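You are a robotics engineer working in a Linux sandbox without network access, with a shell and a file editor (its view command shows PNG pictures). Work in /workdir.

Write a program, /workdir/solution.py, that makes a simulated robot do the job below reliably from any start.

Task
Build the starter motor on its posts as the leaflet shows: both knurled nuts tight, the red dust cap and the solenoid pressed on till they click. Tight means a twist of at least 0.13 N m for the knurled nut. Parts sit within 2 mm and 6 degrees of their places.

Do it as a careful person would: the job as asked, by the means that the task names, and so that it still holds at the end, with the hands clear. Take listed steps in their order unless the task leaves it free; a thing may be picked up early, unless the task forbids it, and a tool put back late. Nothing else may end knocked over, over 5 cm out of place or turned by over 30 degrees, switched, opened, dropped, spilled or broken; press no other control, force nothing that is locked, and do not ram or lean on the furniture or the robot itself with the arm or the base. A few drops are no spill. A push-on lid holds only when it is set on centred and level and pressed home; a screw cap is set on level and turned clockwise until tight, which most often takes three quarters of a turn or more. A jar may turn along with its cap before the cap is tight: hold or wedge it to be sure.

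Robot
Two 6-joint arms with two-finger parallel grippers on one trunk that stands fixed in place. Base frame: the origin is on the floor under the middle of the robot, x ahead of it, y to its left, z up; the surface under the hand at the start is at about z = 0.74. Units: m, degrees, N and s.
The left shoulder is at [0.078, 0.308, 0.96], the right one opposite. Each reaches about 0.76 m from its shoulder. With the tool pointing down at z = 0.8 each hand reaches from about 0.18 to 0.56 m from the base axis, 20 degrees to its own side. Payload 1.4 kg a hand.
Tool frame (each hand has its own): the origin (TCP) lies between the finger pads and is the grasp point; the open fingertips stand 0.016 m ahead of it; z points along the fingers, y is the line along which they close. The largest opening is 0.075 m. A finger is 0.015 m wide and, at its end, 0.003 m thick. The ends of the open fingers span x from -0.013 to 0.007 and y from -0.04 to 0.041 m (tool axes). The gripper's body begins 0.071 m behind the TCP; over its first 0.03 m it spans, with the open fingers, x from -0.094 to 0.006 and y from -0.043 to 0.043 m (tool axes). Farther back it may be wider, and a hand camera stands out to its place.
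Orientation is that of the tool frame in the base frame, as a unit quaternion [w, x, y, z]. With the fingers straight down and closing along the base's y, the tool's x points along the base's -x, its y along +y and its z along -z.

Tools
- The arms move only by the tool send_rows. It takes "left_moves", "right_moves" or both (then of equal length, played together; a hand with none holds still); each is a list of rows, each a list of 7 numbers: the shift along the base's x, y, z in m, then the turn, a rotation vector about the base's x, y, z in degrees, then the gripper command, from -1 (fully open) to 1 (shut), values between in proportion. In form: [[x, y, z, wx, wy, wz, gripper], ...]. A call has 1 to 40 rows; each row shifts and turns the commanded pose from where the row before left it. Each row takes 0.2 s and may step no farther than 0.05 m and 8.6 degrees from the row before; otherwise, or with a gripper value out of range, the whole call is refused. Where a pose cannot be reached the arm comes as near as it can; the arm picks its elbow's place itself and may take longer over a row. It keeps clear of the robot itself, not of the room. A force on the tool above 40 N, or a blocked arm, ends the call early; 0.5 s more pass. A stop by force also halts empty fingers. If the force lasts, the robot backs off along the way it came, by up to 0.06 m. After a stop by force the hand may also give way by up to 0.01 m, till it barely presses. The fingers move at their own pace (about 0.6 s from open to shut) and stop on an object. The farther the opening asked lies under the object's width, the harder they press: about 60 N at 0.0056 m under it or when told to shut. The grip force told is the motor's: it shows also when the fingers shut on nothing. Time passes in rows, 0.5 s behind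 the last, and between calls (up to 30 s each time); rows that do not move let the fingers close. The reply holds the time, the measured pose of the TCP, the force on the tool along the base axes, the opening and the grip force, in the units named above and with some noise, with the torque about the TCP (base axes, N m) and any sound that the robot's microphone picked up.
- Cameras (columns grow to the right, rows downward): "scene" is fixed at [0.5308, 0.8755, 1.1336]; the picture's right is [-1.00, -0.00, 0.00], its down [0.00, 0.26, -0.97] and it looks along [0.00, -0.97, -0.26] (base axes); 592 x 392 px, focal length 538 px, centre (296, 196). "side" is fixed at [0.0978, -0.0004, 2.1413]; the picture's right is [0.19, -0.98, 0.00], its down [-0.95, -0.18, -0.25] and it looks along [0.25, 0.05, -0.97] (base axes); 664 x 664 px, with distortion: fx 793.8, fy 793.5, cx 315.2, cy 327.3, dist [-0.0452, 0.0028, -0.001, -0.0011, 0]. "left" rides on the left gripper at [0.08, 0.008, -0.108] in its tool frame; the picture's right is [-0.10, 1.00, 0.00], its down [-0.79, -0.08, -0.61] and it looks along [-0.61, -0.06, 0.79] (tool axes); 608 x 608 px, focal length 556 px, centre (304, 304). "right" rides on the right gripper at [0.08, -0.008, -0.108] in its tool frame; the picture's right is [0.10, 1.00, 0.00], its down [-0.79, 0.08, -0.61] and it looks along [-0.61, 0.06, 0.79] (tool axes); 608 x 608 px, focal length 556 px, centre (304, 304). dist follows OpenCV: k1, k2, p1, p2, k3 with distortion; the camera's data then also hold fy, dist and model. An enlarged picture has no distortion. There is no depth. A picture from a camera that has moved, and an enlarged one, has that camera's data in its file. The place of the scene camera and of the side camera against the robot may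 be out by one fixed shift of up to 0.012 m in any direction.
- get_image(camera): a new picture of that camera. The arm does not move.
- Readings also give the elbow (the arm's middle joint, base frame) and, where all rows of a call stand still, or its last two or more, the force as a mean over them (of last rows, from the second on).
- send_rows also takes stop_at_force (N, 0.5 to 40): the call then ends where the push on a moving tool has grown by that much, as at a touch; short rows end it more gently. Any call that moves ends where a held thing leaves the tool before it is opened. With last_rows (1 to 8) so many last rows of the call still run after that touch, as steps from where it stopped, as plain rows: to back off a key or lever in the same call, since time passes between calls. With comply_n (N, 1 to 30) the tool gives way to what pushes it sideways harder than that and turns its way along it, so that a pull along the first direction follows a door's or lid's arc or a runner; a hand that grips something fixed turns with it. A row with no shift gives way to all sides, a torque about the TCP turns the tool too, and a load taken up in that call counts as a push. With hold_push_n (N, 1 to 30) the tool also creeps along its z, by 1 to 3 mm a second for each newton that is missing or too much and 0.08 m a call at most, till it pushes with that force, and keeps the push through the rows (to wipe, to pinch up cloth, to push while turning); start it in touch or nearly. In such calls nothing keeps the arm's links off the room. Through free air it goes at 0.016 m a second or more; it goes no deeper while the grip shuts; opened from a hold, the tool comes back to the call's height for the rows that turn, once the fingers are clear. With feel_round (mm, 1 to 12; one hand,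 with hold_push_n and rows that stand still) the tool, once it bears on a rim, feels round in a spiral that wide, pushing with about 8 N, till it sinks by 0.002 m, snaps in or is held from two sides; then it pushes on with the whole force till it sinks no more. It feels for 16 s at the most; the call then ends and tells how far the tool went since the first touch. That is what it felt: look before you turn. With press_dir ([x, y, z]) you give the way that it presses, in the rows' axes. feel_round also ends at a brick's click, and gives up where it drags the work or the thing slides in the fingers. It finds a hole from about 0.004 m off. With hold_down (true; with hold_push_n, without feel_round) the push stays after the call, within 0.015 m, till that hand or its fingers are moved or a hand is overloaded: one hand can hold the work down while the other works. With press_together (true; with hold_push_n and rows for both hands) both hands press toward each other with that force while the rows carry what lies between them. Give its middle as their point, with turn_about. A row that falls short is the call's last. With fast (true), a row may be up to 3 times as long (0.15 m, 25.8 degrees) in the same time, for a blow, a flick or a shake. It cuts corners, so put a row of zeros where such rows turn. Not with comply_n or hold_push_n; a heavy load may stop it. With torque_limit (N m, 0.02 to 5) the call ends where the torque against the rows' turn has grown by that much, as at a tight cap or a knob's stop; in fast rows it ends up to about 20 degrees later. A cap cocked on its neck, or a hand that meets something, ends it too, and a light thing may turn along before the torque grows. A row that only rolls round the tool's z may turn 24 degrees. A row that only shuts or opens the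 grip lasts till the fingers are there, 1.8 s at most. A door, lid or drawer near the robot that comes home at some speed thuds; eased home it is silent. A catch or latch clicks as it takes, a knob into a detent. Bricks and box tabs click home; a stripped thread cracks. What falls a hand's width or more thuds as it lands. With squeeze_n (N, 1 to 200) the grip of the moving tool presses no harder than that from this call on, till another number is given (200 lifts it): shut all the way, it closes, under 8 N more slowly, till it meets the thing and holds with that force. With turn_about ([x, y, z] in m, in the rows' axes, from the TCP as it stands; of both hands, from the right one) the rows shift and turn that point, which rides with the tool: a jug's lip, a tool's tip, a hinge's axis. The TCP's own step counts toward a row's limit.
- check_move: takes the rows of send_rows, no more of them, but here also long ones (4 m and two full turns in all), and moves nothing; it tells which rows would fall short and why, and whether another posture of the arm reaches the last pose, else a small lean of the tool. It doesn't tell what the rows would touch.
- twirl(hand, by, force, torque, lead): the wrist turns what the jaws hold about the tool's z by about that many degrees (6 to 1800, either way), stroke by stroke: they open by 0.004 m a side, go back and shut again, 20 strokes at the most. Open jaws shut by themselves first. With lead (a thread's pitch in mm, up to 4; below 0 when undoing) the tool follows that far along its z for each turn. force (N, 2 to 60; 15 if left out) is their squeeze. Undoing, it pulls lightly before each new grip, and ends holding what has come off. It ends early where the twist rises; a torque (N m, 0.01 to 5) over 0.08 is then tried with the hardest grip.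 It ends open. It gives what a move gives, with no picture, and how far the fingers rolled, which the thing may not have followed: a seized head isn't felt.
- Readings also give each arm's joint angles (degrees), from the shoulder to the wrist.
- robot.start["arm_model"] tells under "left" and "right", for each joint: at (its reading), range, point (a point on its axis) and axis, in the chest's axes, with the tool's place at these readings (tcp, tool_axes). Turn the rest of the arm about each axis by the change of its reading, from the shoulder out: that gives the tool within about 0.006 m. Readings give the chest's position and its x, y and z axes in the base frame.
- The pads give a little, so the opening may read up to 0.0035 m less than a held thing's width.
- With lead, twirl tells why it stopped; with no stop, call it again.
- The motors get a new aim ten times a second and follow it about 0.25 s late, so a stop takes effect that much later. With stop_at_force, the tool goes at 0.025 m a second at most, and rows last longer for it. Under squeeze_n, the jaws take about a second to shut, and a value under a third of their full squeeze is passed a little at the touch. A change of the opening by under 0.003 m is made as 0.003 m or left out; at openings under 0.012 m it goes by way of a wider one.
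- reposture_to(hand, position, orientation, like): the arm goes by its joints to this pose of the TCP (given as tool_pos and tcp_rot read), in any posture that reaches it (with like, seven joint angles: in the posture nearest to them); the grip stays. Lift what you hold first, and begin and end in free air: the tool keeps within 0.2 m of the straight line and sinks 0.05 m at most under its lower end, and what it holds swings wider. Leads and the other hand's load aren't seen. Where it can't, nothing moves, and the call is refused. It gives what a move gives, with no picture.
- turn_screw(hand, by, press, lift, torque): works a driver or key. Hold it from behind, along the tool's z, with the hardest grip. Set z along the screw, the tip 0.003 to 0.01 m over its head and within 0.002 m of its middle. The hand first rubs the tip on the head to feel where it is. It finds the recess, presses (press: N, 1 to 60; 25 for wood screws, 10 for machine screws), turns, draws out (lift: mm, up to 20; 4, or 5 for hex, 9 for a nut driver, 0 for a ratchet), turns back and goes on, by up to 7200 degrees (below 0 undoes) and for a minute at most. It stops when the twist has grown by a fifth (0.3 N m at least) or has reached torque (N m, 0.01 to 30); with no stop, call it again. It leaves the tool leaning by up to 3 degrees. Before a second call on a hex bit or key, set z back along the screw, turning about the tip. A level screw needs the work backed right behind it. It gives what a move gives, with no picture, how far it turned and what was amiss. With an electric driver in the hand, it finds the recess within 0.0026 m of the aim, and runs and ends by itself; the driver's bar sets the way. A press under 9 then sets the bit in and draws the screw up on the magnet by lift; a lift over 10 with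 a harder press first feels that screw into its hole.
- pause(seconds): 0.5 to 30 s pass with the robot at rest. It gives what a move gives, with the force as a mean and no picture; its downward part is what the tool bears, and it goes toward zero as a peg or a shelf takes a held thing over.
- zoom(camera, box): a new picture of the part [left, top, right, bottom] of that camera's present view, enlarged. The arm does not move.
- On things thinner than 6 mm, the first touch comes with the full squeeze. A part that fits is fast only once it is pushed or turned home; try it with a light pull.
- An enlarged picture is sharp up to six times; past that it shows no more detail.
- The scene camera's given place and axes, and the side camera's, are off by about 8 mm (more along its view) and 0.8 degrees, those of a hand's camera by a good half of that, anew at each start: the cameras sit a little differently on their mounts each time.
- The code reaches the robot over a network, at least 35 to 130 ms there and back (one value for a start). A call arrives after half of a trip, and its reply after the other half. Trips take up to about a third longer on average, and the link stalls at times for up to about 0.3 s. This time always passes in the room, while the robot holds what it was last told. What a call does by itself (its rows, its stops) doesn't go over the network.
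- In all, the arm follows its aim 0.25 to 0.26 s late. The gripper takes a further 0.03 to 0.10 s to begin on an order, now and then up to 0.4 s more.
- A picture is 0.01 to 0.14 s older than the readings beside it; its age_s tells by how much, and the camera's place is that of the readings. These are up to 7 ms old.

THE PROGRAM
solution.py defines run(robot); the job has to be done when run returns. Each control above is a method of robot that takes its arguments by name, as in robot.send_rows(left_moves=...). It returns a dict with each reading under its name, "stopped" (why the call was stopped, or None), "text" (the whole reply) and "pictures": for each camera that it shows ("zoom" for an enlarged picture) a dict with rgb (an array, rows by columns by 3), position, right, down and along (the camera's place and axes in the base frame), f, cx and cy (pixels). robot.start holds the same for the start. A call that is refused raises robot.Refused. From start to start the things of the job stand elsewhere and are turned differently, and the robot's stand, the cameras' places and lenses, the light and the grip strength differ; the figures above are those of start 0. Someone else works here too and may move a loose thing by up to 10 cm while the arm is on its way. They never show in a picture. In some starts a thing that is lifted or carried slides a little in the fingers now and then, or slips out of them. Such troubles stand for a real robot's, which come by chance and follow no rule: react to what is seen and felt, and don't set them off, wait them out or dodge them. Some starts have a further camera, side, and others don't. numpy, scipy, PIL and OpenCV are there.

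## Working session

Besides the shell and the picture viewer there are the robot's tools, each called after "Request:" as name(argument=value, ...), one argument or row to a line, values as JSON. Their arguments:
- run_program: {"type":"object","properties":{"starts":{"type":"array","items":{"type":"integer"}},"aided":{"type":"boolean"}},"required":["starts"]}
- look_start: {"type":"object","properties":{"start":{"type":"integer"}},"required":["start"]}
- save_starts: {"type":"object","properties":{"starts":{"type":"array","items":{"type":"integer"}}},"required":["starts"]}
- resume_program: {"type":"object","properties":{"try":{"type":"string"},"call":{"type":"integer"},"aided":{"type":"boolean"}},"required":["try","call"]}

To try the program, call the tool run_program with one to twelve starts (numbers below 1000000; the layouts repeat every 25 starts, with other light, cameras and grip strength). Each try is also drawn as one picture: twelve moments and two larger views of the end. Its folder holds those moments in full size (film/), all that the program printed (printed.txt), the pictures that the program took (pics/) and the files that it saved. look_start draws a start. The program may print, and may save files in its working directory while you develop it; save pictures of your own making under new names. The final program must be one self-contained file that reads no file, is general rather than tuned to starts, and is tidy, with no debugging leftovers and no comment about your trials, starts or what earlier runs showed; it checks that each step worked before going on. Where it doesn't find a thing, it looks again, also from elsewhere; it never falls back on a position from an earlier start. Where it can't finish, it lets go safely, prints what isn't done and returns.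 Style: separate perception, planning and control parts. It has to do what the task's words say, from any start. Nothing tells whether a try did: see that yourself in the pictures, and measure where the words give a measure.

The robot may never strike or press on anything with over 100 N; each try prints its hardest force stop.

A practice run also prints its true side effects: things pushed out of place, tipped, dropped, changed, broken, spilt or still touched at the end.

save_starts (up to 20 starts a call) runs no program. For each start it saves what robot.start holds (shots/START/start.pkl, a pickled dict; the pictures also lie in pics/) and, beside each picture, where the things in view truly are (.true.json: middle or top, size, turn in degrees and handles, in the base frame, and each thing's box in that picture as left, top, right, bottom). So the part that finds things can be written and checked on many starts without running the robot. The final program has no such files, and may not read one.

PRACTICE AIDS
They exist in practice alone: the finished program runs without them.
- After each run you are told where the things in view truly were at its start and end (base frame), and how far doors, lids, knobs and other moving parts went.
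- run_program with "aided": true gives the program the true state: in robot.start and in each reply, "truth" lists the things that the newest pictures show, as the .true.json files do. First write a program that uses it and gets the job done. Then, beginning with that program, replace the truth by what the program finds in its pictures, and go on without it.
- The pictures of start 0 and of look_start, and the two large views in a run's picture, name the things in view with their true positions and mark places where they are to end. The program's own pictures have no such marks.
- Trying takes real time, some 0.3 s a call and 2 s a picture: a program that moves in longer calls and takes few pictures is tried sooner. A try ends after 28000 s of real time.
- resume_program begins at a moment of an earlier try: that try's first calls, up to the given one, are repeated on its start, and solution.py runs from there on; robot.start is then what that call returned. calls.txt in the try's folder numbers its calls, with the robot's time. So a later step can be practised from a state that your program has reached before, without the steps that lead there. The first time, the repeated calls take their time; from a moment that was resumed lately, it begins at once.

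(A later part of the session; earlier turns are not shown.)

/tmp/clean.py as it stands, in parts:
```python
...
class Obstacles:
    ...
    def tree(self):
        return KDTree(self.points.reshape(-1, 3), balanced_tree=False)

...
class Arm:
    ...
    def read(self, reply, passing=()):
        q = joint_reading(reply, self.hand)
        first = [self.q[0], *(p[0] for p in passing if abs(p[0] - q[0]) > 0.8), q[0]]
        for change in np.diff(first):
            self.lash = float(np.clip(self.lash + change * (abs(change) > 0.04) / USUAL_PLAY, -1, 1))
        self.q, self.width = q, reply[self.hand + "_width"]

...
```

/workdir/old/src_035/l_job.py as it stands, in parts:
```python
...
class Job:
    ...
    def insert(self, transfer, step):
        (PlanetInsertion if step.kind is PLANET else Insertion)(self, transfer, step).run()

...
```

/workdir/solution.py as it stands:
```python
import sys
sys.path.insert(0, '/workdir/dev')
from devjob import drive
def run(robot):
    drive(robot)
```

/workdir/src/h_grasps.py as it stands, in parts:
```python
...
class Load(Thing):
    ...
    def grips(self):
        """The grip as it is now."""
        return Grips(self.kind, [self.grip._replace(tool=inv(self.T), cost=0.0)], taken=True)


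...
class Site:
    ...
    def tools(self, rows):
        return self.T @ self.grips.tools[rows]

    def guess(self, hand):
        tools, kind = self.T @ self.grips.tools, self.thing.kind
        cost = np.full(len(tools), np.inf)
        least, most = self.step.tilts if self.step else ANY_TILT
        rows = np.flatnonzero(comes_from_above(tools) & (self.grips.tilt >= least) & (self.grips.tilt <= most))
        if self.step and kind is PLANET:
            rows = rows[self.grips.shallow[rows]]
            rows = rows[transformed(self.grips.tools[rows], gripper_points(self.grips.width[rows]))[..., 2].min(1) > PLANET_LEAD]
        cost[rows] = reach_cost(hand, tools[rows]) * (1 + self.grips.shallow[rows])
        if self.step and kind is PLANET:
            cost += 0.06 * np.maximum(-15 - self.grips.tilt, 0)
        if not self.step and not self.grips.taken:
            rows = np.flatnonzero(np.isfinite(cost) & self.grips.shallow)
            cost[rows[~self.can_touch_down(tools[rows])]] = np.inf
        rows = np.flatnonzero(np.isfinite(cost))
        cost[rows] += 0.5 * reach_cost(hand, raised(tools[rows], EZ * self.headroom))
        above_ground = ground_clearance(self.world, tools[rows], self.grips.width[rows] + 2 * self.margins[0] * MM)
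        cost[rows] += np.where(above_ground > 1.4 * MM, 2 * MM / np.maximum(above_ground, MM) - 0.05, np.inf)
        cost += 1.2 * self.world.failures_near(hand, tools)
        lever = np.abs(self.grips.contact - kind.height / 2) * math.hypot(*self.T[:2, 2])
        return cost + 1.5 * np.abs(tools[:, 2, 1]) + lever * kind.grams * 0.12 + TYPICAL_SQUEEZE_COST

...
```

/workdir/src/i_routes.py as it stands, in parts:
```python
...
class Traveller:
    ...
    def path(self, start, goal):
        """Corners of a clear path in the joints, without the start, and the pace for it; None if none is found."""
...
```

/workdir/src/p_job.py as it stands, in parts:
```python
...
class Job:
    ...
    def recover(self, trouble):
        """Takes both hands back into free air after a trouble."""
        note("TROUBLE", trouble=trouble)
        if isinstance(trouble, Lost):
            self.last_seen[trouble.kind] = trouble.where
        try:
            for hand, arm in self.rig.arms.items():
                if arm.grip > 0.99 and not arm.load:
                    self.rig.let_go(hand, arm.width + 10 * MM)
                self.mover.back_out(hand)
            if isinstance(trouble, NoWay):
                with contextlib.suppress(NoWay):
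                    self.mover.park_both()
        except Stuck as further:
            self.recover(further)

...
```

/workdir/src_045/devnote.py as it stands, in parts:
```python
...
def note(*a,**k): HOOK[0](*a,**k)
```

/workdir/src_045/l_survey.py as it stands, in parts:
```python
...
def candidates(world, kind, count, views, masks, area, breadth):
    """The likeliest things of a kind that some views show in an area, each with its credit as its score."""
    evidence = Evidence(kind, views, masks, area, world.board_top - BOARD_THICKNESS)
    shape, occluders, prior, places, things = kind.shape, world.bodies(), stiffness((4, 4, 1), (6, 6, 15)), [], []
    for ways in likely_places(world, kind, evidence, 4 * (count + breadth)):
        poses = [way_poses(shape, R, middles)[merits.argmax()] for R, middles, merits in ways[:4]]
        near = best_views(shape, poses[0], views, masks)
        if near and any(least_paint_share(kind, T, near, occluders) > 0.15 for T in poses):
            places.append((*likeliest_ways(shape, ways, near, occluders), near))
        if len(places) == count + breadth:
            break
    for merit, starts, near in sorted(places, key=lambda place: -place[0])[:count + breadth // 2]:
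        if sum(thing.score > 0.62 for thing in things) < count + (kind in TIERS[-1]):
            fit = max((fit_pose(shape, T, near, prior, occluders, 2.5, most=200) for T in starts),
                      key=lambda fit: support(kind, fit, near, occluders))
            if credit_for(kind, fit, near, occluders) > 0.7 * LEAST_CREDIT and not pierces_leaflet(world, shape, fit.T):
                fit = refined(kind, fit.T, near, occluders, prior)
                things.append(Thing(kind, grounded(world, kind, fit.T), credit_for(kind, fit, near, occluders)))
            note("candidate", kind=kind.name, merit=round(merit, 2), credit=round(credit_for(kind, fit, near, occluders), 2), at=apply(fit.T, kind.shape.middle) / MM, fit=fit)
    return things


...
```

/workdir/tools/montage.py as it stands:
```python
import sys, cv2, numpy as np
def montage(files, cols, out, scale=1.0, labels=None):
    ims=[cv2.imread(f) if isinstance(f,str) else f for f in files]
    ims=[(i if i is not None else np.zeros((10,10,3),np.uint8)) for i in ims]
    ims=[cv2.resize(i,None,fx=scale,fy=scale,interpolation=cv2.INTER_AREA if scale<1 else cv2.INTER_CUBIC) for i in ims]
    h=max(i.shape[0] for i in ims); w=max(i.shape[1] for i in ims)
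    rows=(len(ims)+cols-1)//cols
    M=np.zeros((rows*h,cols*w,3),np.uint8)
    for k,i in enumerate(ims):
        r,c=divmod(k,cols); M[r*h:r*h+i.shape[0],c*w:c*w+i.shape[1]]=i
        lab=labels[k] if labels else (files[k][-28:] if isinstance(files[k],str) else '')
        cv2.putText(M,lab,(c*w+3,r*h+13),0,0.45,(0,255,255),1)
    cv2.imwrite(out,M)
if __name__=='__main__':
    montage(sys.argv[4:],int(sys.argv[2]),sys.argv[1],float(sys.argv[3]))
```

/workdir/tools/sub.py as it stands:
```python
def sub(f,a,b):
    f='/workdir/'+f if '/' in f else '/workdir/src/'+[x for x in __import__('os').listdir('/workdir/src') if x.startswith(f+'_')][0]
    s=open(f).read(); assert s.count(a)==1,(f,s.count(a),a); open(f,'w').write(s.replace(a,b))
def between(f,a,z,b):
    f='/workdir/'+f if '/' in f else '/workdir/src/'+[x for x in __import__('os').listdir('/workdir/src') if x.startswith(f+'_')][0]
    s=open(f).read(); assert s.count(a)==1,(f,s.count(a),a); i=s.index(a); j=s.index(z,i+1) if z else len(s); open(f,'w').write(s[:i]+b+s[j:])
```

```bash
cd /workdir && awk '$1+0>=270 && $1+0<=300' runs/045_start72/notes.txt | cut -c1-230 | head -50
```

```text
270 853.5 miss miss [-0.06 -1.12 -5.16  0.11  0.46  0.3 ] foot [ 0.9   0.66 92.16]
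271 855.3 load score [0.68 0.71] n [382 177] anchors [0.74 0.75] moved [-0.06  0.01  0.02 -0.    0.04 -0.  ]
272 855.3 miss miss [-0.09 -0.52 -0.19  0.07  0.2  -0.04] foot [ 0.93  0.06 87.19]
273 856.7 swing foot [-0.75  0.14 81.4 ] strain [ 0.    0.01 -0.18  0.15  0.12 -0.06]
274 858.4 down foot [-0.06 -0.15 62.51] strain [-0.02 -0.06  0.22 -0.23  0.13 -0.15]
275 860.9 after score [0.7  0.73] n [373 275] moved [ 0.11 -0.18  0.72 -0.03  0.1   3.48] anchors [0.76 0.84] paint 0.82
276 860.9 == kind field frame hand left cost 2.0 tilt -40.0 lift 0.0 direct False
277 873.2 locate score [0.66] n [577] moved [-1.45  0.87 -0.04 -0.19  0.25 -0.12] paint 0.59
278 876.2 at grip miss [ 0.27 -0.08 -0.09 -0.37 -0.34 -0.19]
279 877.8 shut width 0.0595 miss [ 0.16  0.39 -0.17 -0.23 -0.3  -0.19]
280 897.8 set over 1.3690710489105973 strain [ 0.12  0.61 -0.04 -0.21  0.11 -0.09]
281 900.3 == kind field frame hand left cost 0.8 tilt 20.0 lift 0.0 direct True
282 905.5 locate score [0.63] n [525] moved [  -0.35   -2.67    0.1   -99.26 -150.06   -0.1 ] paint 0.86
283 905.5 TROUBLE trouble the field frame lies otherwise than was planned for
284 906.9 == kind field frame hand left cost 2.4 tilt -130.0 lift 0.0 direct False
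285 916.0 locate score [0.85] n [166] moved [-1.05  0.91  0.42 -0.01  0.38 -0.26] paint 0.89
286 919.8 at grip miss [-0.27  0.24  0.03  0.24  0.03  0.26]
287 921.5 shut width 0.0595 miss [-0.27  0.68 -0.41  0.31  0.11  0.29]
288 937.2 set over 2.471334313573381 strain [ 0.05  0.5   0.23  0.67 -1.26  0.07]
289 939.4 == kind field frame hand left cost 1.8 tilt 50.0 lift 0.0 direct False
290 949.9 locate score [0.81] n [242] moved [ -8.25   4.49   0.21 -14.97 -14.49  -0.38] paint 0.83
291 949.9 TROUBLE trouble the field frame lies otherwise than was planned for
292 951.1 == kind field frame hand left cost 5.6 tilt 50.0 lift 0.0 direct True
293 964.1 locate score [0.85] n [350] moved [-0.33 -0.03 -0.02 -0.07  0.2  -0.03] paint 0.9
294 968.0 at grip miss [ 0.03 -0.16 -0.68  0.4  -0.13 -0.31]
295 969.2 shut width 0.0034 miss [ 0.04  0.04 -0.62  0.49 -0.19 -0.44]
296 973.5 TROUBLE trouble the field frame has left the hand
297 986.8 candidate kind field frame merit 0.32 credit 0.69 at [400.01 177.67 779.46] score [0.86 0.68 0.65] n [192 507 550]
298 986.8 found missing [] doubtful [('field frame', np.float64(0.69))]
299 995.5 candidate kind field frame merit 0.33 credit 0.71 at [400.22 178.98 780.52] score [0.7  0.84 0.69] n [500 170 499]
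300 995.5 found missing [] doubtful []
```

```bash
cd /workdir/scratch && sed -i "s/txt+='tight '\*tr.source.tight+/txt+='tight '*bool(tr.source.tight)+/" t_mix.py && (time (grep "^24\|^18.*fork\|^20\|^16" mix_b.txt | OMP_NUM_THREADS=1 xargs -d'\n' -P2 -n1 python3 t_mix.py > mix_b.out 2>&1)) 2>&1 | grep real; cat mix_b.out | cut -c1-300; cd ..; sed -n '/^def label_turn/,/^def /p;/^def fit_part/,/^def /p' src/*.py; python3 tools/montage.py 2>&1 | head -5; ls runs/045_start72/n | grep "^27[5-9]\|^28\|^29[0-5]"
```

```text
real	1m18.655s
24,490,-50 22s fork(673,59 t31):slack20 tilt20 l5.3*>r3.2 22s
16,485,-50 41s fork(675,-5 t15):slack20 tilt20 l4.2*>l1.8>r2.8 41s
18,485,55 37s fork(687,35 t23):slack14 tilt20 r6.8*>l1.8>r2.9 37s
20,485,152 36s fork(678,63 t27):slack3 tilt20 l4.7*>r1.7>l2.5 36s
def label_turn(fit, views, occluders):
    """The turn that brings the label of a fitted field frame to where some views show it, whether the frame has to go
    end for end as well, and whether the views leave no doubt of that turn."""
    turns, heights = np.arange(-180, 180, 3), np.arange(19.5, 61) * MM
    normals = np.array([heading(LABEL.middle + a) for a in turns])
    votes = np.zeros((len(turns), len(heights)))
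    for view, T in zip(views, fit.seen_at):
        points = apply(T, normals[:, None] * LABEL.r + np.outer(heights, EZ))
        facing = ((view.eye - points) * (normals @ T[:3, :3].T)[:, None]).sum(2) / np.linalg.norm(view.eye - points, axis=2)
        pixels = view.project(points)
        shown = (facing > 0.15) & view.shows(pixels)
        shown[shown] = ~hidden(view.eye, points[shown], [*occluders, *view.hands])
        columns, rows = pixels.clip(0, view.size - 1).astype(int).transpose(2, 0, 1)
        light = np.log(view.rgb[rows, columns].mean(2) + 12)
        plain = shown & (np.abs(heights - FRAME.height / 2) > 14 * MM)
        light -= (light * plain).sum(1, keepdims=True) / np.maximum(plain.sum(1, keepdims=True), 1)
        votes += np.clip(4 * light - 1, -1, 1) * shown * facing * (plain.sum(1, keepdims=True) > 2)
    band = (heights > LABEL.z0) & (heights < LABEL.z1)
    windows = np.abs(wrap(turns[:, None] - turns)) < LABEL.half
    ways = [windows @ votes[:, rows].mean(1) - 0.01 * np.abs(turns) for rows in (band, band[::-1])]
    likelier = int(fit.T[2, 2] < -0.7)
    flip = 1 - likelier if ways[1 - likelier].max() > 1.1 * max(ways[likelier].max(), 0) + 0.3 else likelier
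    merits = ways[flip]
    best = turns[merits.argmax()]
    return best, flip, merits.max() > max(merits[np.abs(wrap(turns - best)) > 10].max() + 0.5, 0.5)
from ee_colours import *
from b_kinematics import *

Posture = namedtuple("Posture", "hand q lash")
USUAL_PLAY = 0.13
ARM_SCATTER = np.diag([(0.55 * MM) ** 2] * 3 + [math.radians(0.14) ** 2] * 3)


def camera_pose(picture):
def fit_part(kind, start, views, prior, occluders, slack, pivot=None, expected=None, most=600):
    """Fits a part that is seen from near by. However they are turned, a planet is fitted tooth for tooth, and the
    field frame by its label."""
    pivot, expected = kind.shape.middle if pivot is None else pivot, start if expected is None else expected

    def refit(shape, T, motion):
        return fit_pose(shape, T @ motion, views, prior, occluders, 1.0, apply(inv(motion), pivot), expected @ motion, most)

    fit = fit_pose(kind.shape, start, views, prior, occluders, slack, pivot, expected, most)
    if kind is PLANET:
        motions = spins(np.arange(3) * TOOTH_PITCH / 3)
        return max((refit(TOOTHED_PLANET, T, motion) for T in (fit.T, start) for motion in motions), key=lambda fit: fit.score)
    if kind is FRAME and fit.score > 0.4:
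        by, flip, _ = label_turn(fit, views, occluders)
        if by or flip:
            turned = refit(kind.shape, fit.T, pose(turn(EZ, by)) @ (end_for_end(kind) if flip else np.eye(4)))
            return turned if (turned.scores > fit.scores - 0.07).all() else fit
    return fit


class Sight:
    """Takes pictures with the hands' cameras and measures in them."""

    def __init__(self, robot, rig, calibration, world):
        self.robot, self.rig, self.calibration, self.world = robot, rig, calibration, world
        self.lenses, self.balances = {hand: view_of(robot.start["pictures"][hand]) for hand in HANDS}, {}

    def would_show(self, hand, tool, width, thing):
        """The share of a loose part that a hand's camera would see from a pose."""
        lens = self.lenses[hand]
        view = View(lens.rgb, lens.f, lens.centre, tool @ self.calibration.mount(hand))
        points = apply(thing.T, thing.kind.shape.skin[::len(thing.kind.shape.skin) // 60 + 1])
        occluders = self.world.bodies(without=thing) + gripper_bodies(tool, width)
        return (view.shows(view.project(points), 25) & ~hidden(view.eye, points, occluders)).mean()

    def picture(self, hand, around=None, radius=0.0):
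        """A view from a hand's camera, enlarged to a radius round a point where that gains much."""
        camera = self.calibration.camera(self.rig.arms[hand].posture)
        lens, picture = self.lenses[hand], None
        if around is not None:
            whole = View(lens.rgb, lens.f, lens.centre, camera)
            half = max(radius / whole.pixel_size(around), lens.size.min() / 8)
            if half < 0.36 * lens.size.min():
                middle = np.clip(whole.project(around), half, lens.size - half)
                picture = self.robot.zoom(camera=hand, box=np.r_[middle - half, middle + half].tolist())["pictures"]["zoom"]
        if picture is None:
            picture = self.robot.get_image(camera=hand)["pictures"][hand]
        view = view_of(picture, self.calibration.camera(self.rig.arms[hand].posture))
        view.posture, view.balance = self.rig.arms[hand].posture, self.balances.get(hand)
        view.doubt_point = view.eye + view.camera[:3, 2] * 0.15 if around is None else around
        view.doubt = self.calibration.doubt(view.posture, view.doubt_point)
        view.hands = self.hands(hand)
        return view

    def hands(self, hand):
        """The hands as far as they can hide things from the camera of one of them."""
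        return [body for side in (hand, other(hand)) for body in self.rig.bodies(side)[:3]] + [(CAMERA_BODY, self.rig.tool(other(hand)))]

    def loads(self):
        return [body for hand in HANDS for body in self.rig.bodies(hand)[3:]]

    def learn_fingers(self, hand, view):
        camera = self.calibration.mount(hand)
        fit = fit_fingers(View(view.rgb, view.f, view.centre, camera), self.rig.arms[hand].width,
                          1 + 2.5 * self.calibration.mount_spread(hand))
        return fit.score > 0.7 and self.calibration.learn_mount(hand, camera, fit)

    def search_housing(self, view):
        """Finds the housing in a view though it may be far from where it is expected."""
        bench, starts = self.calibration.bench(), []
        middle = apply(bench, HOUSING.middle)
        reach = min(6 + 3 * math.sqrt(self.calibration.doubt(view.posture, middle).diagonal()[:3].max()) / MM, 80)
        for roll, scale in itertools.product((-5, -2.5, 0, 2.5, 5), (0.9, 0.95, 1, 1.05, 1.1)) if reach > 15 else [(0, 1)]:
            T = shifted(turned_about(bench, turn(middle - view.eye, roll), middle), (middle - view.eye) * (scale - 1))
            merit, shift = slide_search(HOUSING, T, view, reach, grain=1.5, most=200)
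            starts.append((merit, swung(T, view, shift, apply(T, HOUSING.middle))))
        starts.sort(key=lambda start: -start[0])
        fit = max((fit_pose(HOUSING, T, [view], stiffness(30, 6), slack=5) for _, T in starts[:3]), key=lambda fit: fit.score)
        return fit_pose(HOUSING, fit.T, [view], stiffness(30, 6), slack=1, most=1200)

    def learn_housing(self, view):
        """Calibrates with a view of the bare housing. Tells whether it showed the housing well."""
        self.place(view, sure=True)
        if len(seen_edges(HOUSING, self.calibration.bench(), view)[0]) < 250:
            return False
        fit = self.search_housing(view)
        note("housing", hand=view.posture.hand, fit=fit, moved=motion_between(self.calibration.bench(), fit.T, fit.point))
        return fit.score > 0.55 and fit.count > 250 and self.calibration.learn_bench(view, fit)

    def learn_board(self, view):
        """Calibrates with the edges of the board that a view shows: first those of its colour, then all."""
        self.place(view, sure=True)
        bench = self.calibration.bench()
        occluders = [(HOUSING, bench)]
        points = seen_edges(BOARD_TOP, bench, view, occluders)[0]
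        if len(points) < 25:
            return False
        blue = cv2.resize(paint_map(view, "board") // 2 + 60, tuple(view.size.tolist()))
        coloured = View(np.dstack([blue] * 3), view.f, view.centre, view.camera)
        coloured.hands = view.hands
        fit = fit_pose(BOARD_TOP, bench, [coloured], stiffness(10, 1.5), occluders, 9, points.mean(0), finest=2)
        fit = fit_pose(BOARD_TOP, fit.T, [view], stiffness(30, 6), occluders, 1.5, points.mean(0))
        note("board", hand=view.posture.hand, fit=fit, moved=motion_between(bench, fit.T, fit.point))
        return fit.score > 0.6 and self.calibration.learn_bench(view, fit)

    def place(self, view, sure=False):
        """Gives a view, taken with the hand open, the pose that the calibration now makes of its posture."""
        view.camera = self.calibration.camera(view.posture)
        view.doubt_point = view.eye + view.camera[:3, 2] * 0.3
        view.doubt = np.zeros((6, 6)) if sure else self.calibration.doubt(view.posture, view.doubt_point)
        view.hands = gripper_bodies(self.calibration.tool(view.posture), FULL_OPENING) + view.hands[3:]

    def anchor(self, view, without=None):
        """Corrects a view's pose, and with it its hand's, by where it shows the motor. Tells whether it could."""
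        world, shape, arm = self.world, self.world.motor_shape(without), self.rig.arms[view.posture.hand]
        doubt, view.doubt = view.doubt, np.zeros((6, 6))
        pivot = apply(inv(world.bench), view.doubt_point)
        occluders = self.loads() + [thing.body for thing in world.loose] + world.fixtures
        unsure = [thing for thing in world.built if thing.kind in LOOSELY_SEATED] + [without] * bool(without)
        occluders += [(thing.kind.shape, world.bench @ thing.T) for thing in unsure]
        expected = inv(arm.fix) @ world.bench
        _, shift = slide_search(shape, expected, view, 5, occluders, grain=0.5, most=400)
        start = swung(expected, view, shift, view.doubt_point)
        fit = fit_pose(shape, start, [view], np.linalg.inv(4 * doubt), occluders, 1.5, pivot, world.bench, most=1200)
        view.anchored = fit.score > 0.52 and fit.count > 80
        view.doubt = fit.covariance(view.doubt_point) if view.anchored else doubt
        if view.anchored:
            arm.fix = world.bench @ inv(fit.T)
        view.camera, view.hands = arm.fix @ view.camera, self.hands(view.posture.hand)
        view.anchor_score = fit.score
        return view.anchored

    def follow_motor(self, view):
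        """Looks for the motor farther afield, in case the board has slid. Tells whether it was found."""
        world, shape, starts = self.world, self.world.motor_shape(), []
        for yaw in range(-12, 13, 3):
            T = world.bench @ pose(turn(EZ, yaw))
            merit, shift = slide_search(shape, T, view, 45, self.loads(), grain=1.0, most=300)
            starts.append((merit, slid(T, view, shift, view.doubt_point, level=True)))
        starts.sort(key=lambda start: -start[0])
        fit = max((fit_pose(shape, T, [view], stiffness((10, 10, 0.1), (0.05, 0.05, 4)), self.loads(), 4) for _, T in starts[:3]),
                  key=lambda fit: fit.score)
        note("motor", [view], [(shape, fit.seen_at)], fit=fit, moved=motion_between(world.bench, fit.T, world.bench[:3, 3]))
        found = fit.score > max(0.5, view.anchor_score + 0.15) and fit.count > 150
        if found:
            world.slide_board(pose(turn(EZ, yaw_of(fit.T[:3, 0])), [*fit.T[:2, 3], world.bench[2, 3]]))
        return found

    def motor_views(self, hands, point, without=None):
        """Views of a point of the motor, placed by the motor itself, less a part whose place is in doubt."""
        views = [self.picture(hand, point, 0.07) for hand in hands]
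        if not any([self.anchor(view, without) for view in views]) and any(self.follow_motor(view) for view in views[::-1]):
            for view in views:
                self.anchor(view, without)
        return views

    def seat_views(self, hands, step):
        """Views of the motor with a step's part on it, as is hoped."""
        part = Thing(step.kind, seat_pose(step))
        return self.motor_views(hands, apply(self.world.seat(step), EZ * step.kind.height), without=part)

    def measure_load(self, hand, views, steady):
        """Measures how a part lies in the hand. Unless it has been steady since the last look, it may have slid far."""
        load, tool = self.rig.arms[hand].load, self.rig.tool(hand)
        kind, expected, pads = load.kind, tool @ load.T, apply(tool, EZ * 10 * MM)
        occluders = self.world.motor()
        prior = stiffness((2, 0.7, 2), (1.5, 4, 2.5), tool[:3, :3])

        def fit(start):
            return fit_part(kind, start, views, prior, occluders, 2.0, apply(inv(start), pads), most=900)

        def merit(found):
            return found.score - 0.004 * angle_between(found.T[:3, 2], expected[:3, 2]) - 4 * gap(found.T, expected)[0]

        best = fit(expected)
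        if not steady and kind in (CARRIER, BRUSH_PLATE):
            turned = max(map(fit, best.T @ spins(wrap(np.arange(12, kind.period, 12), kind.period))), key=lambda found: found.score)
            best, expected = (turned, turned.T) if turned.score > best.score + 0.03 else (best, expected)
        if not steady or best.score < load.score - 0.1:
            shifts = np.array([(x, 0, z) for x in range(-12, 13, 2) for z in range(-10, 19, 2)]) @ tool[:3, :3].T * MM
            poses = poses_near(expected, pads, shifts, [turn(tool[:3, 1], a) for a in range(-24, 25, 4)])
            for start in likeliest_poses(kind.shape, poses, views, occluders, 1.2):
                if gap(start, best.T)[0] > 2 * MM or angle_between(start[:3, 2], best.T[:3, 2]) > 3:
                    best = max(best, fit(start), key=lambda found: merit(found) + 0.03 * (found is best))
        return best

    def measure_seated(self, kind, seat, views):
        """Measures a part that should be on its seat but may have stuck above it, have tipped or have turned."""
        occluders = self.loads() + self.world.motor()
        middle = apply(seat, kind.shape.middle)

        def fit(start):
            return fit_part(kind, start, views, stiffness((1, 1, 2), (2.5, 2.5, 8)), occluders, 1.5)

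        def merit(found):
            return found.score * min(found.count / 60, 1) - 8 * gap(found.T, seat)[0] - 0.003 * angle_between(found.T[:3, 2], EZ)

        starts = [shifted(seat, EZ * up * MM) for up in (0, 3, 6, 10)]
        starts += [seat @ pose(turn(EZ, a)) for a in range(-45, 61, 15) if a and kind in (CARRIER, BRUSH_PLATE)]
        best = max(map(fit, starts), key=merit)
        if best.score < 0.62 or gap(best.T, seat)[0] > 1.5 * MM:
            shifts = np.array(list(itertools.product(range(-6, 7, 2), range(-6, 7, 2), range(0, 15, 2)))) * MM
            turns = [np.eye(3)] + [turn(heading(a), tilt) for tilt in (7, 14) for a in range(0, 360, 45)]
            poses = poses_near(shifted(seat, EZ * 4 * MM), middle + EZ * 4 * MM, shifts - EZ * 4 * MM, turns)
            best = max(best, *map(fit, likeliest_poses(kind.shape, poses, views, occluders, 1.2)), key=merit)
        return best

    def measure_nut(self, nut, views):
        """Measures how high a nut is on its stud. It may have gone down since it was last seen."""
        T, occluders = self.world.bench @ nut.T, self.world.motor(without=nut)
        return max((fit_pose(NUT.shape, shifted(T, -EZ * down * MM), views, stiffness((0.3, 0.3, 2), 1), occluders, 1.0)
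                    for down in (0, 1.5, 3, 4.5, 6)), key=lambda fit: fit.score)

    def measure_built(self, thing, views, turns):
        """Measures anew a part of the motor that has play, and may have made one of some turns."""
        occluders = self.loads() + self.world.motor(without=thing)
        prior = stiffness(0.3, (0.3, 0.3, 4) if thing.kind is CARRIER else (1.5, 1.5, 4))
        fit = max((fit_pose(thing.kind.shape, start, views, prior, occluders, 1.2, EZ * 10 * MM, most=900)
                   for start in self.world.bench @ thing.T @ spins(turns)), key=lambda fit: fit.score)
        if fit.score > 0.45 and fit.count > 40:
            self.world.move_built(thing, inv(self.world.bench) @ fit.T)

    def measure_planets(self, views):
        """Measures by how much the carrier, with all its planets on, is turned from its place."""
        world, turns = self.world, self.world.carrier_turn + np.arange(-12, 13, 6)
        occluders = self.loads() + [body for body in world.motor() if body[0] is not PLANET.shape]
        fit = max((fit_pose(PLANET_SET, start, views, stiffness(0.3, (0.3, 0.3, 6)), occluders, 1.2, EZ * 70 * MM, most=900)
                   for start in world.bench @ spins(turns)), key=lambda fit: fit.score)
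        note("planets", views, [(PLANET_SET, fit.seen_at)], fit=fit, moved=motion_between(world.bench, fit.T, apply(world.bench, EZ * 70 * MM)))
        if fit.score < 0.4 or fit.count < 60 or not any(view.anchored for view in views):
            raise Stuck("the planet gears can't be made out")
        world.turn_carrier(yaw_of((inv(world.bench) @ fit.T)[:3, 0]))

    def measure_thing(self, thing, view, reach):
        """Measures a loose part that may be off by reach (mm), as it lies on the ground."""
        shape = thing.kind.shape
        occluders = self.loads() + self.world.bodies(without=thing)
        _, shift = slide_search(shape, thing.T, view, reach, occluders, grain=0.5, most=300)
        start = swung(thing.T, view, shift, thing.middle)
        prior = stiffness((4, 4, 0.7), (3, 3, 6))
        return fit_part(thing.kind, start, [view], prior, occluders, 2.5, expected=thing.T, most=900)
from k_sight import *

CELL = 2.5 * MM
LEAST_CREDIT, CLEAR_CREDIT = 0.3, 0.52
# Parts are looked for in this order. Those of one tier may look alike, and compete for what is seen.
TIERS = ([FRAME], [ARMATURE, CAP], [SOLENOID, RING, BRUSH_PLATE], [BRACKET, COVER, PINION], [CARRIER, PLUNGER, FORK],
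         [NUT, PLANET, SPRING])
KEY_PAINTS = {kind: kind.shape.paints[:1] for kind in KINDS} | {ARMATURE: ["copper"], PINION: ["brass", "dark"], SOLENOID: ["brass", "black"]}


def board_from_afar(view):
Traceback (most recent call last):
  File "/workdir/tools/montage.py", line 15, in <module>
    montage(sys.argv[4:],int(sys.argv[2]),sys.argv[1],float(sys.argv[3]))
                             ~~~~~~~~^^^
IndexError: list index out of range
275.pkl
275_after.jpg
277.pkl
277_locate.jpg
282.pkl
282_locate.jpg
285.pkl
285_locate.jpg
290.pkl
290_locate.jpg
293.pkl
293_locate.jpg
```

```bash
cd /workdir && python3 tools/montage.py scratch/o.jpg 3 0.6 runs/045_start72/n/277_locate.jpg runs/045_start72/n/282_locate.jpg runs/045_start72/n/285_locate.jpg runs/045_start72/n/290_locate.jpg runs/045_start72/n/293_locate.jpg; grep -n "FOUND" runs/045_start72/notes.txt | head -2 | cut -c1-200; awk '$1+0>=300 && $1+0<=335' runs/045_start72/notes.txt | grep "==\|TROUB\|locate\|after" | cut -c1-200
```

```text
63:FOUND dust cap 0.80 [333 -55 757] t0, armature 0.73 [316 152 802] t0, solenoid 0.76 [571 -47 772] t90, brush plate 0.75 [436 256 758] t0, ring gear 0.70 [343 271 761] t0, pinion drive 0.81 [ 420 -1
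313:FOUND field frame 0.71 [400 179 781] t90
302 995.5 == kind field frame hand left cost 2.1 tilt 130.0 lift 0.0 direct False
303 1011.9 locate score [0.67] n [547] moved [-1.74 -0.51  0.4   0.11  0.25 -0.09] paint 0.78
307 1030.8 == kind field frame hand left cost 2.5 tilt 60.0 lift 0.0 direct False
308 1036.7 locate score [0.94] n [181] moved [-1.27 -0.13  0.34  0.04  0.18 -0.13] paint 0.88
312 1059.3 == kind field frame hand right cost 1.0 tilt 40.0 lift 0.0 direct True
313 1069.1 locate score [0.88] n [433] moved [-0.2   1.61  0.43  0.11 -0.04 -7.19] paint 0.71
```

View /workdir/scratch/o.jpg

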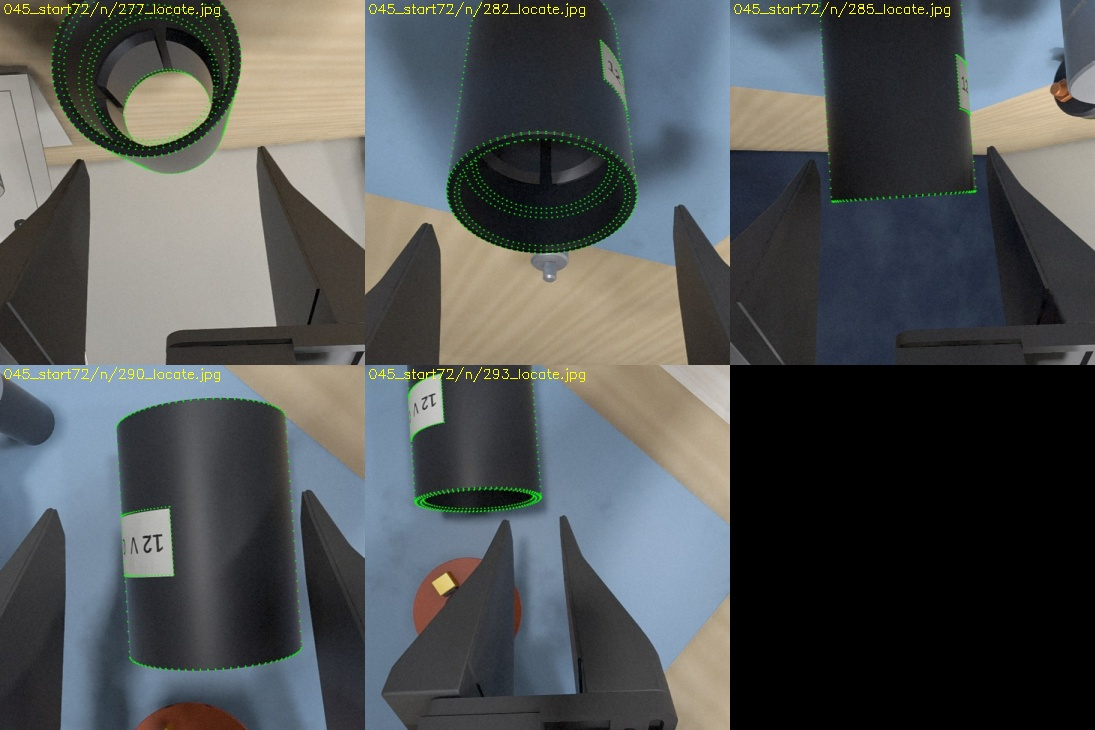

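```bash
cd /workdir && python3 - <<'E'
import sys; sys.path.insert(0,'tools')
from sub import *
sub('h','''        lever = np.abs(self.grips.contact - kind.height / 2) * math.hypot(*self.T[:2, 2])
        return cost + 1.5 * np.abs(tools[:, 2, 1]) + lever * kind.grams * 0.12 + TYPICAL_SQUEEZE_COST''','''        moment = 0.12 * kind.grams * np.abs(self.grips.contact - kind.height / 2) * math.hypot(*self.T[:2, 2])
        return cost + 1.5 * np.abs(tools[:, 2, 1]) + moment + moment ** 3 + TYPICAL_SQUEEZE_COST''')
E
L=$(ls runs/045_start72/n/*_after.jpg | awk -F/ '{n=substr($4,1,3)+0; if(n>313&&n<345)print}' | head -1); echo $L; python3 tools/montage.py scratch/o.jpg 1 0.7 $L; grep -h "TROUBLE" runs/045_start67/notes.txt runs/045_start73/notes.txt | cut -c1-150;  grep -B7 -A3 "cut short" runs/045_start67/notes.txt runs/045_start73/notes.txt | cut -c11-200
```

```text
runs/045_start72/n/337_after.jpg
 63 143.8 TROUBLE trouble the pinion drive has shifted in the hand
 71 194.2 TROUBLE trouble the pinion drive is not where it was
140 459.6 TROUBLE trouble the planet gear lies too deep in the hand
148 492.6 TROUBLE trouble a move was cut short
173 567.5 TROUBLE trouble the grip has missed the planet gear
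191 536.2 TROUBLE trouble the gear cover plate has left the hand
412 1284.2 TROUBLE trouble the return spring can't be gripped where it seems to lie
437 1366.7 TROUBLE trouble a move was cut short
tart67/notes.txt-141 463.0 == kind planet gear hand left cost 1.1 tilt -20.0 lift 0.0 direct False
tart67/notes.txt-142 477.9 set over 1.00097631199636 strain [-0.07  0.63  0.36 -0.55  0.15  0.04]
tart67/notes.txt-143 480.1 == kind planet gear hand left cost 4.6 tilt -20.0 lift 0.01 direct True
tart67/notes.txt-144 483.5 locate score [0.86] n [225] moved [ 0.65  0.52  0.34  0.17  0.39 23.66] paint 0.78
tart67/notes.txt-145 487.5 touch before -1.9440605032019498 error -2.267161765245995 strain [-0.08  0.5   0.14 -0.14 -0.07 -0.15]
tart67/notes.txt-146 490.7 at grip miss [-0.92 -0.04 -0.07 -0.35 -0.24 -0.59]
tart67/notes.txt-147 492.6 stopped text ['stopped in row 2 (left hand): the held thing left the tool; the commanded pose is now the measured one']
tart67/notes.txt:148 492.6 TROUBLE trouble a move was cut short
tart67/notes.txt-149 495.6 == kind planet gear hand left cost 4.5 tilt -20.0 lift 0.01 direct True
tart67/notes.txt-150 501.5 locate score [0.86] n [224] moved [-8.82 -0.98  0.23  0.35 -0.05  5.29] paint 0.79
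tart67/notes.txt-151 505.6 touch before -1.358648903625581 error -1.6560201706645739 strain [-0.28  0.54  0.16 -0.37 -0.31 -0.21]

tart73/notes.txt-431 1352.3 swing foot [-0.6   0.1  97.42] strain [-0.13  0.25  0.04  0.07  0.13 -0.22]
tart73/notes.txt-432 1353.3 swing foot [-0.83  1.53 93.89] strain [-0.05 -0.17  0.03 -0.01  0.18 -0.01]
tart73/notes.txt-433 1354.5 down foot [ 0.4  -0.27 88.82] strain [-0.34 -0.64  0.66 -0.66 -0.84 -0.04]
tart73/notes.txt-434 1356.7 after score [0.83 0.73] n [115  94] moved [-0.19 -0.56 -1.   -0.43  0.72 -1.01] anchors [0.72 0.71] paint 0.91
tart73/notes.txt-STEP s17 call 879 t 1357 real 2802 in calls 2369 cpu 181 MB 336
tart73/notes.txt-435 1356.7 == kind solenoid hand right cost 1.5 tilt 50.0 lift 0.0 direct True
tart73/notes.txt-436 1366.7 stopped text ["right hand out of reach, approached as far as the arm can: row 3 (row 3: the arm would meet the robot's body; short by 0.01 m and 5.0 degrees)"]
tart73/notes.txt:437 1366.7 TROUBLE trouble a move was cut short
tart73/notes.txt-438 1366.7 == kind solenoid hand right cost 1.8 tilt 80.0 lift 0.0 direct True
tart73/notes.txt-439 1370.9 locate score [0.86] n [363] moved [ 1.18  1.73 -0.04  0.59  3.41  0.59] paint 0.81
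tart73/notes.txt-440 1373.9 at grip miss [ 0.63  0.44  0.08 -0.57 -0.07 -0.44]
```

View /workdir/scratch/o.jpg

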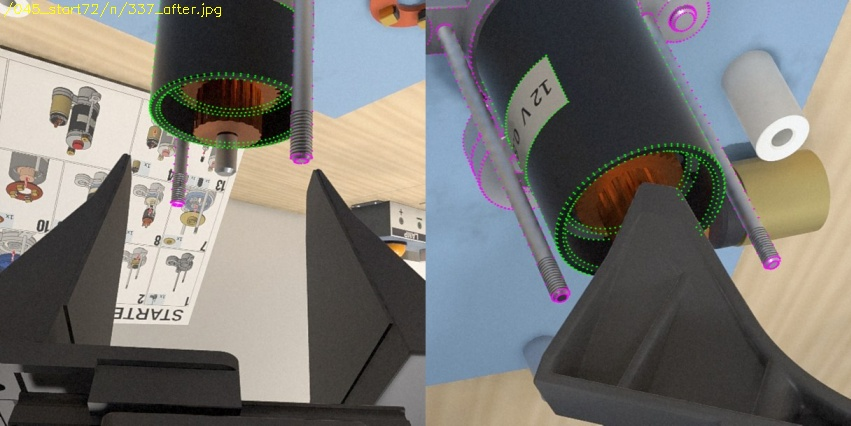

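```bash
cd /workdir && python3 - <<'E'
import sys; sys.path.insert(0,'tools')
from sub import *
sub('p','''        note("TROUBLE", trouble=trouble)
''','''        note("TROUBLE", trouble=trouble)
        print(f"Trying again, since {trouble}.")
''')
E
cat > tools/lint.py <<'E'
"""lint.py file: unused locals / globals / args, undefined names"""
import ast,sys,builtins,collections
src=open(sys.argv[1]).read(); tree=ast.parse(src)
top=set(dir(builtins))
for n in tree.body:
    if isinstance(n,(ast.FunctionDef,ast.ClassDef)):
        if n.name in top: print('redefined',n.name)
        top.add(n.name)
    elif isinstance(n,(ast.Import,ast.ImportFrom)): top|={(a.asname or a.name).split('.')[0] for a in n.names}
    elif isinstance(n,ast.Assign):
        for t in n.targets:
            for x in ast.walk(t):
                if isinstance(x,ast.Name):
                    if x.id in top: print('redefined',x.id)
                    top.add(x.id)
loads=collections.Counter(x.id for x in ast.walk(tree) if isinstance(x,ast.Name) and isinstance(x.ctx,ast.Load))
attrs=collections.Counter(x.attr for x in ast.walk(tree) if isinstance(x,ast.Attribute) and isinstance(x.ctx,ast.Load))
for name in sorted(top-set(dir(builtins))):
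    if not loads[name] and name!='run': print('unused global',name)
for x in ast.walk(tree):
    if isinstance(x,ast.Attribute) and isinstance(x.ctx,ast.Store) and not attrs[x.attr]: print('unused attr',x.attr,x.lineno)
def funcs(body):
    for n in body:
        if isinstance(n,ast.FunctionDef): yield n
        elif isinstance(n,ast.ClassDef):
            for m in funcs(n.body):
                if not m.name.startswith('__') and not attrs[m.name]: print('unused method',n.name,m.name)
                yield m
for f in funcs(tree.body):
    st={x.id for x in ast.walk(f) if isinstance(x,ast.Name) and isinstance(x.ctx,ast.Store)}; args={x.arg for x in ast.walk(f) if isinstance(x,ast.arg)}
    inner={x.name for x in ast.walk(f) if isinstance(x,ast.FunctionDef)}|{x.name for x in ast.walk(f) if isinstance(x,ast.ExceptHandler)}
    ld={x.id for x in ast.walk(f) if isinstance(x,ast.Name) and isinstance(x.ctx,ast.Load)}
    for u in (st|args)-ld-{'_','self'}: print('unused local',f.name,u,f.lineno)
    for u in ld-st-args-inner-top: print('UNDEFINED',f.name,u,f.lineno)
E
python3 tools/build.py scratch/clean.py && python3 tools/lint.py scratch/clean.py; cd scratch && time python3 -c "import clean"
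```

```text
4092 lines; longest 156
unused local __init__ layer 1800
unused local candidates merit 1985
unused local check hand 2396
unused local check group 2396
unused local goes_in depth 3718
real	0m0.859s
user	0m0.670s
sys	0m0.074s
```

```bash
cd /workdir && python3 - <<'E'
import sys; sys.path.insert(0,'tools')
from sub import *
sub('l','for merit, starts, near in sorted(places','for _, starts, near in sorted(places')
sub('l','merit=round(merit, 2), credit','credit')
E
python3 tools/build.py && python3 tools/lint.py solution.py && cp -r src src_046 && cp solution.py solution_046.py
```

```text
4092 lines; longest 156
unused local __init__ layer 1800
unused local check group 2396
unused local check hand 2396
unused local goes_in depth 3718
```

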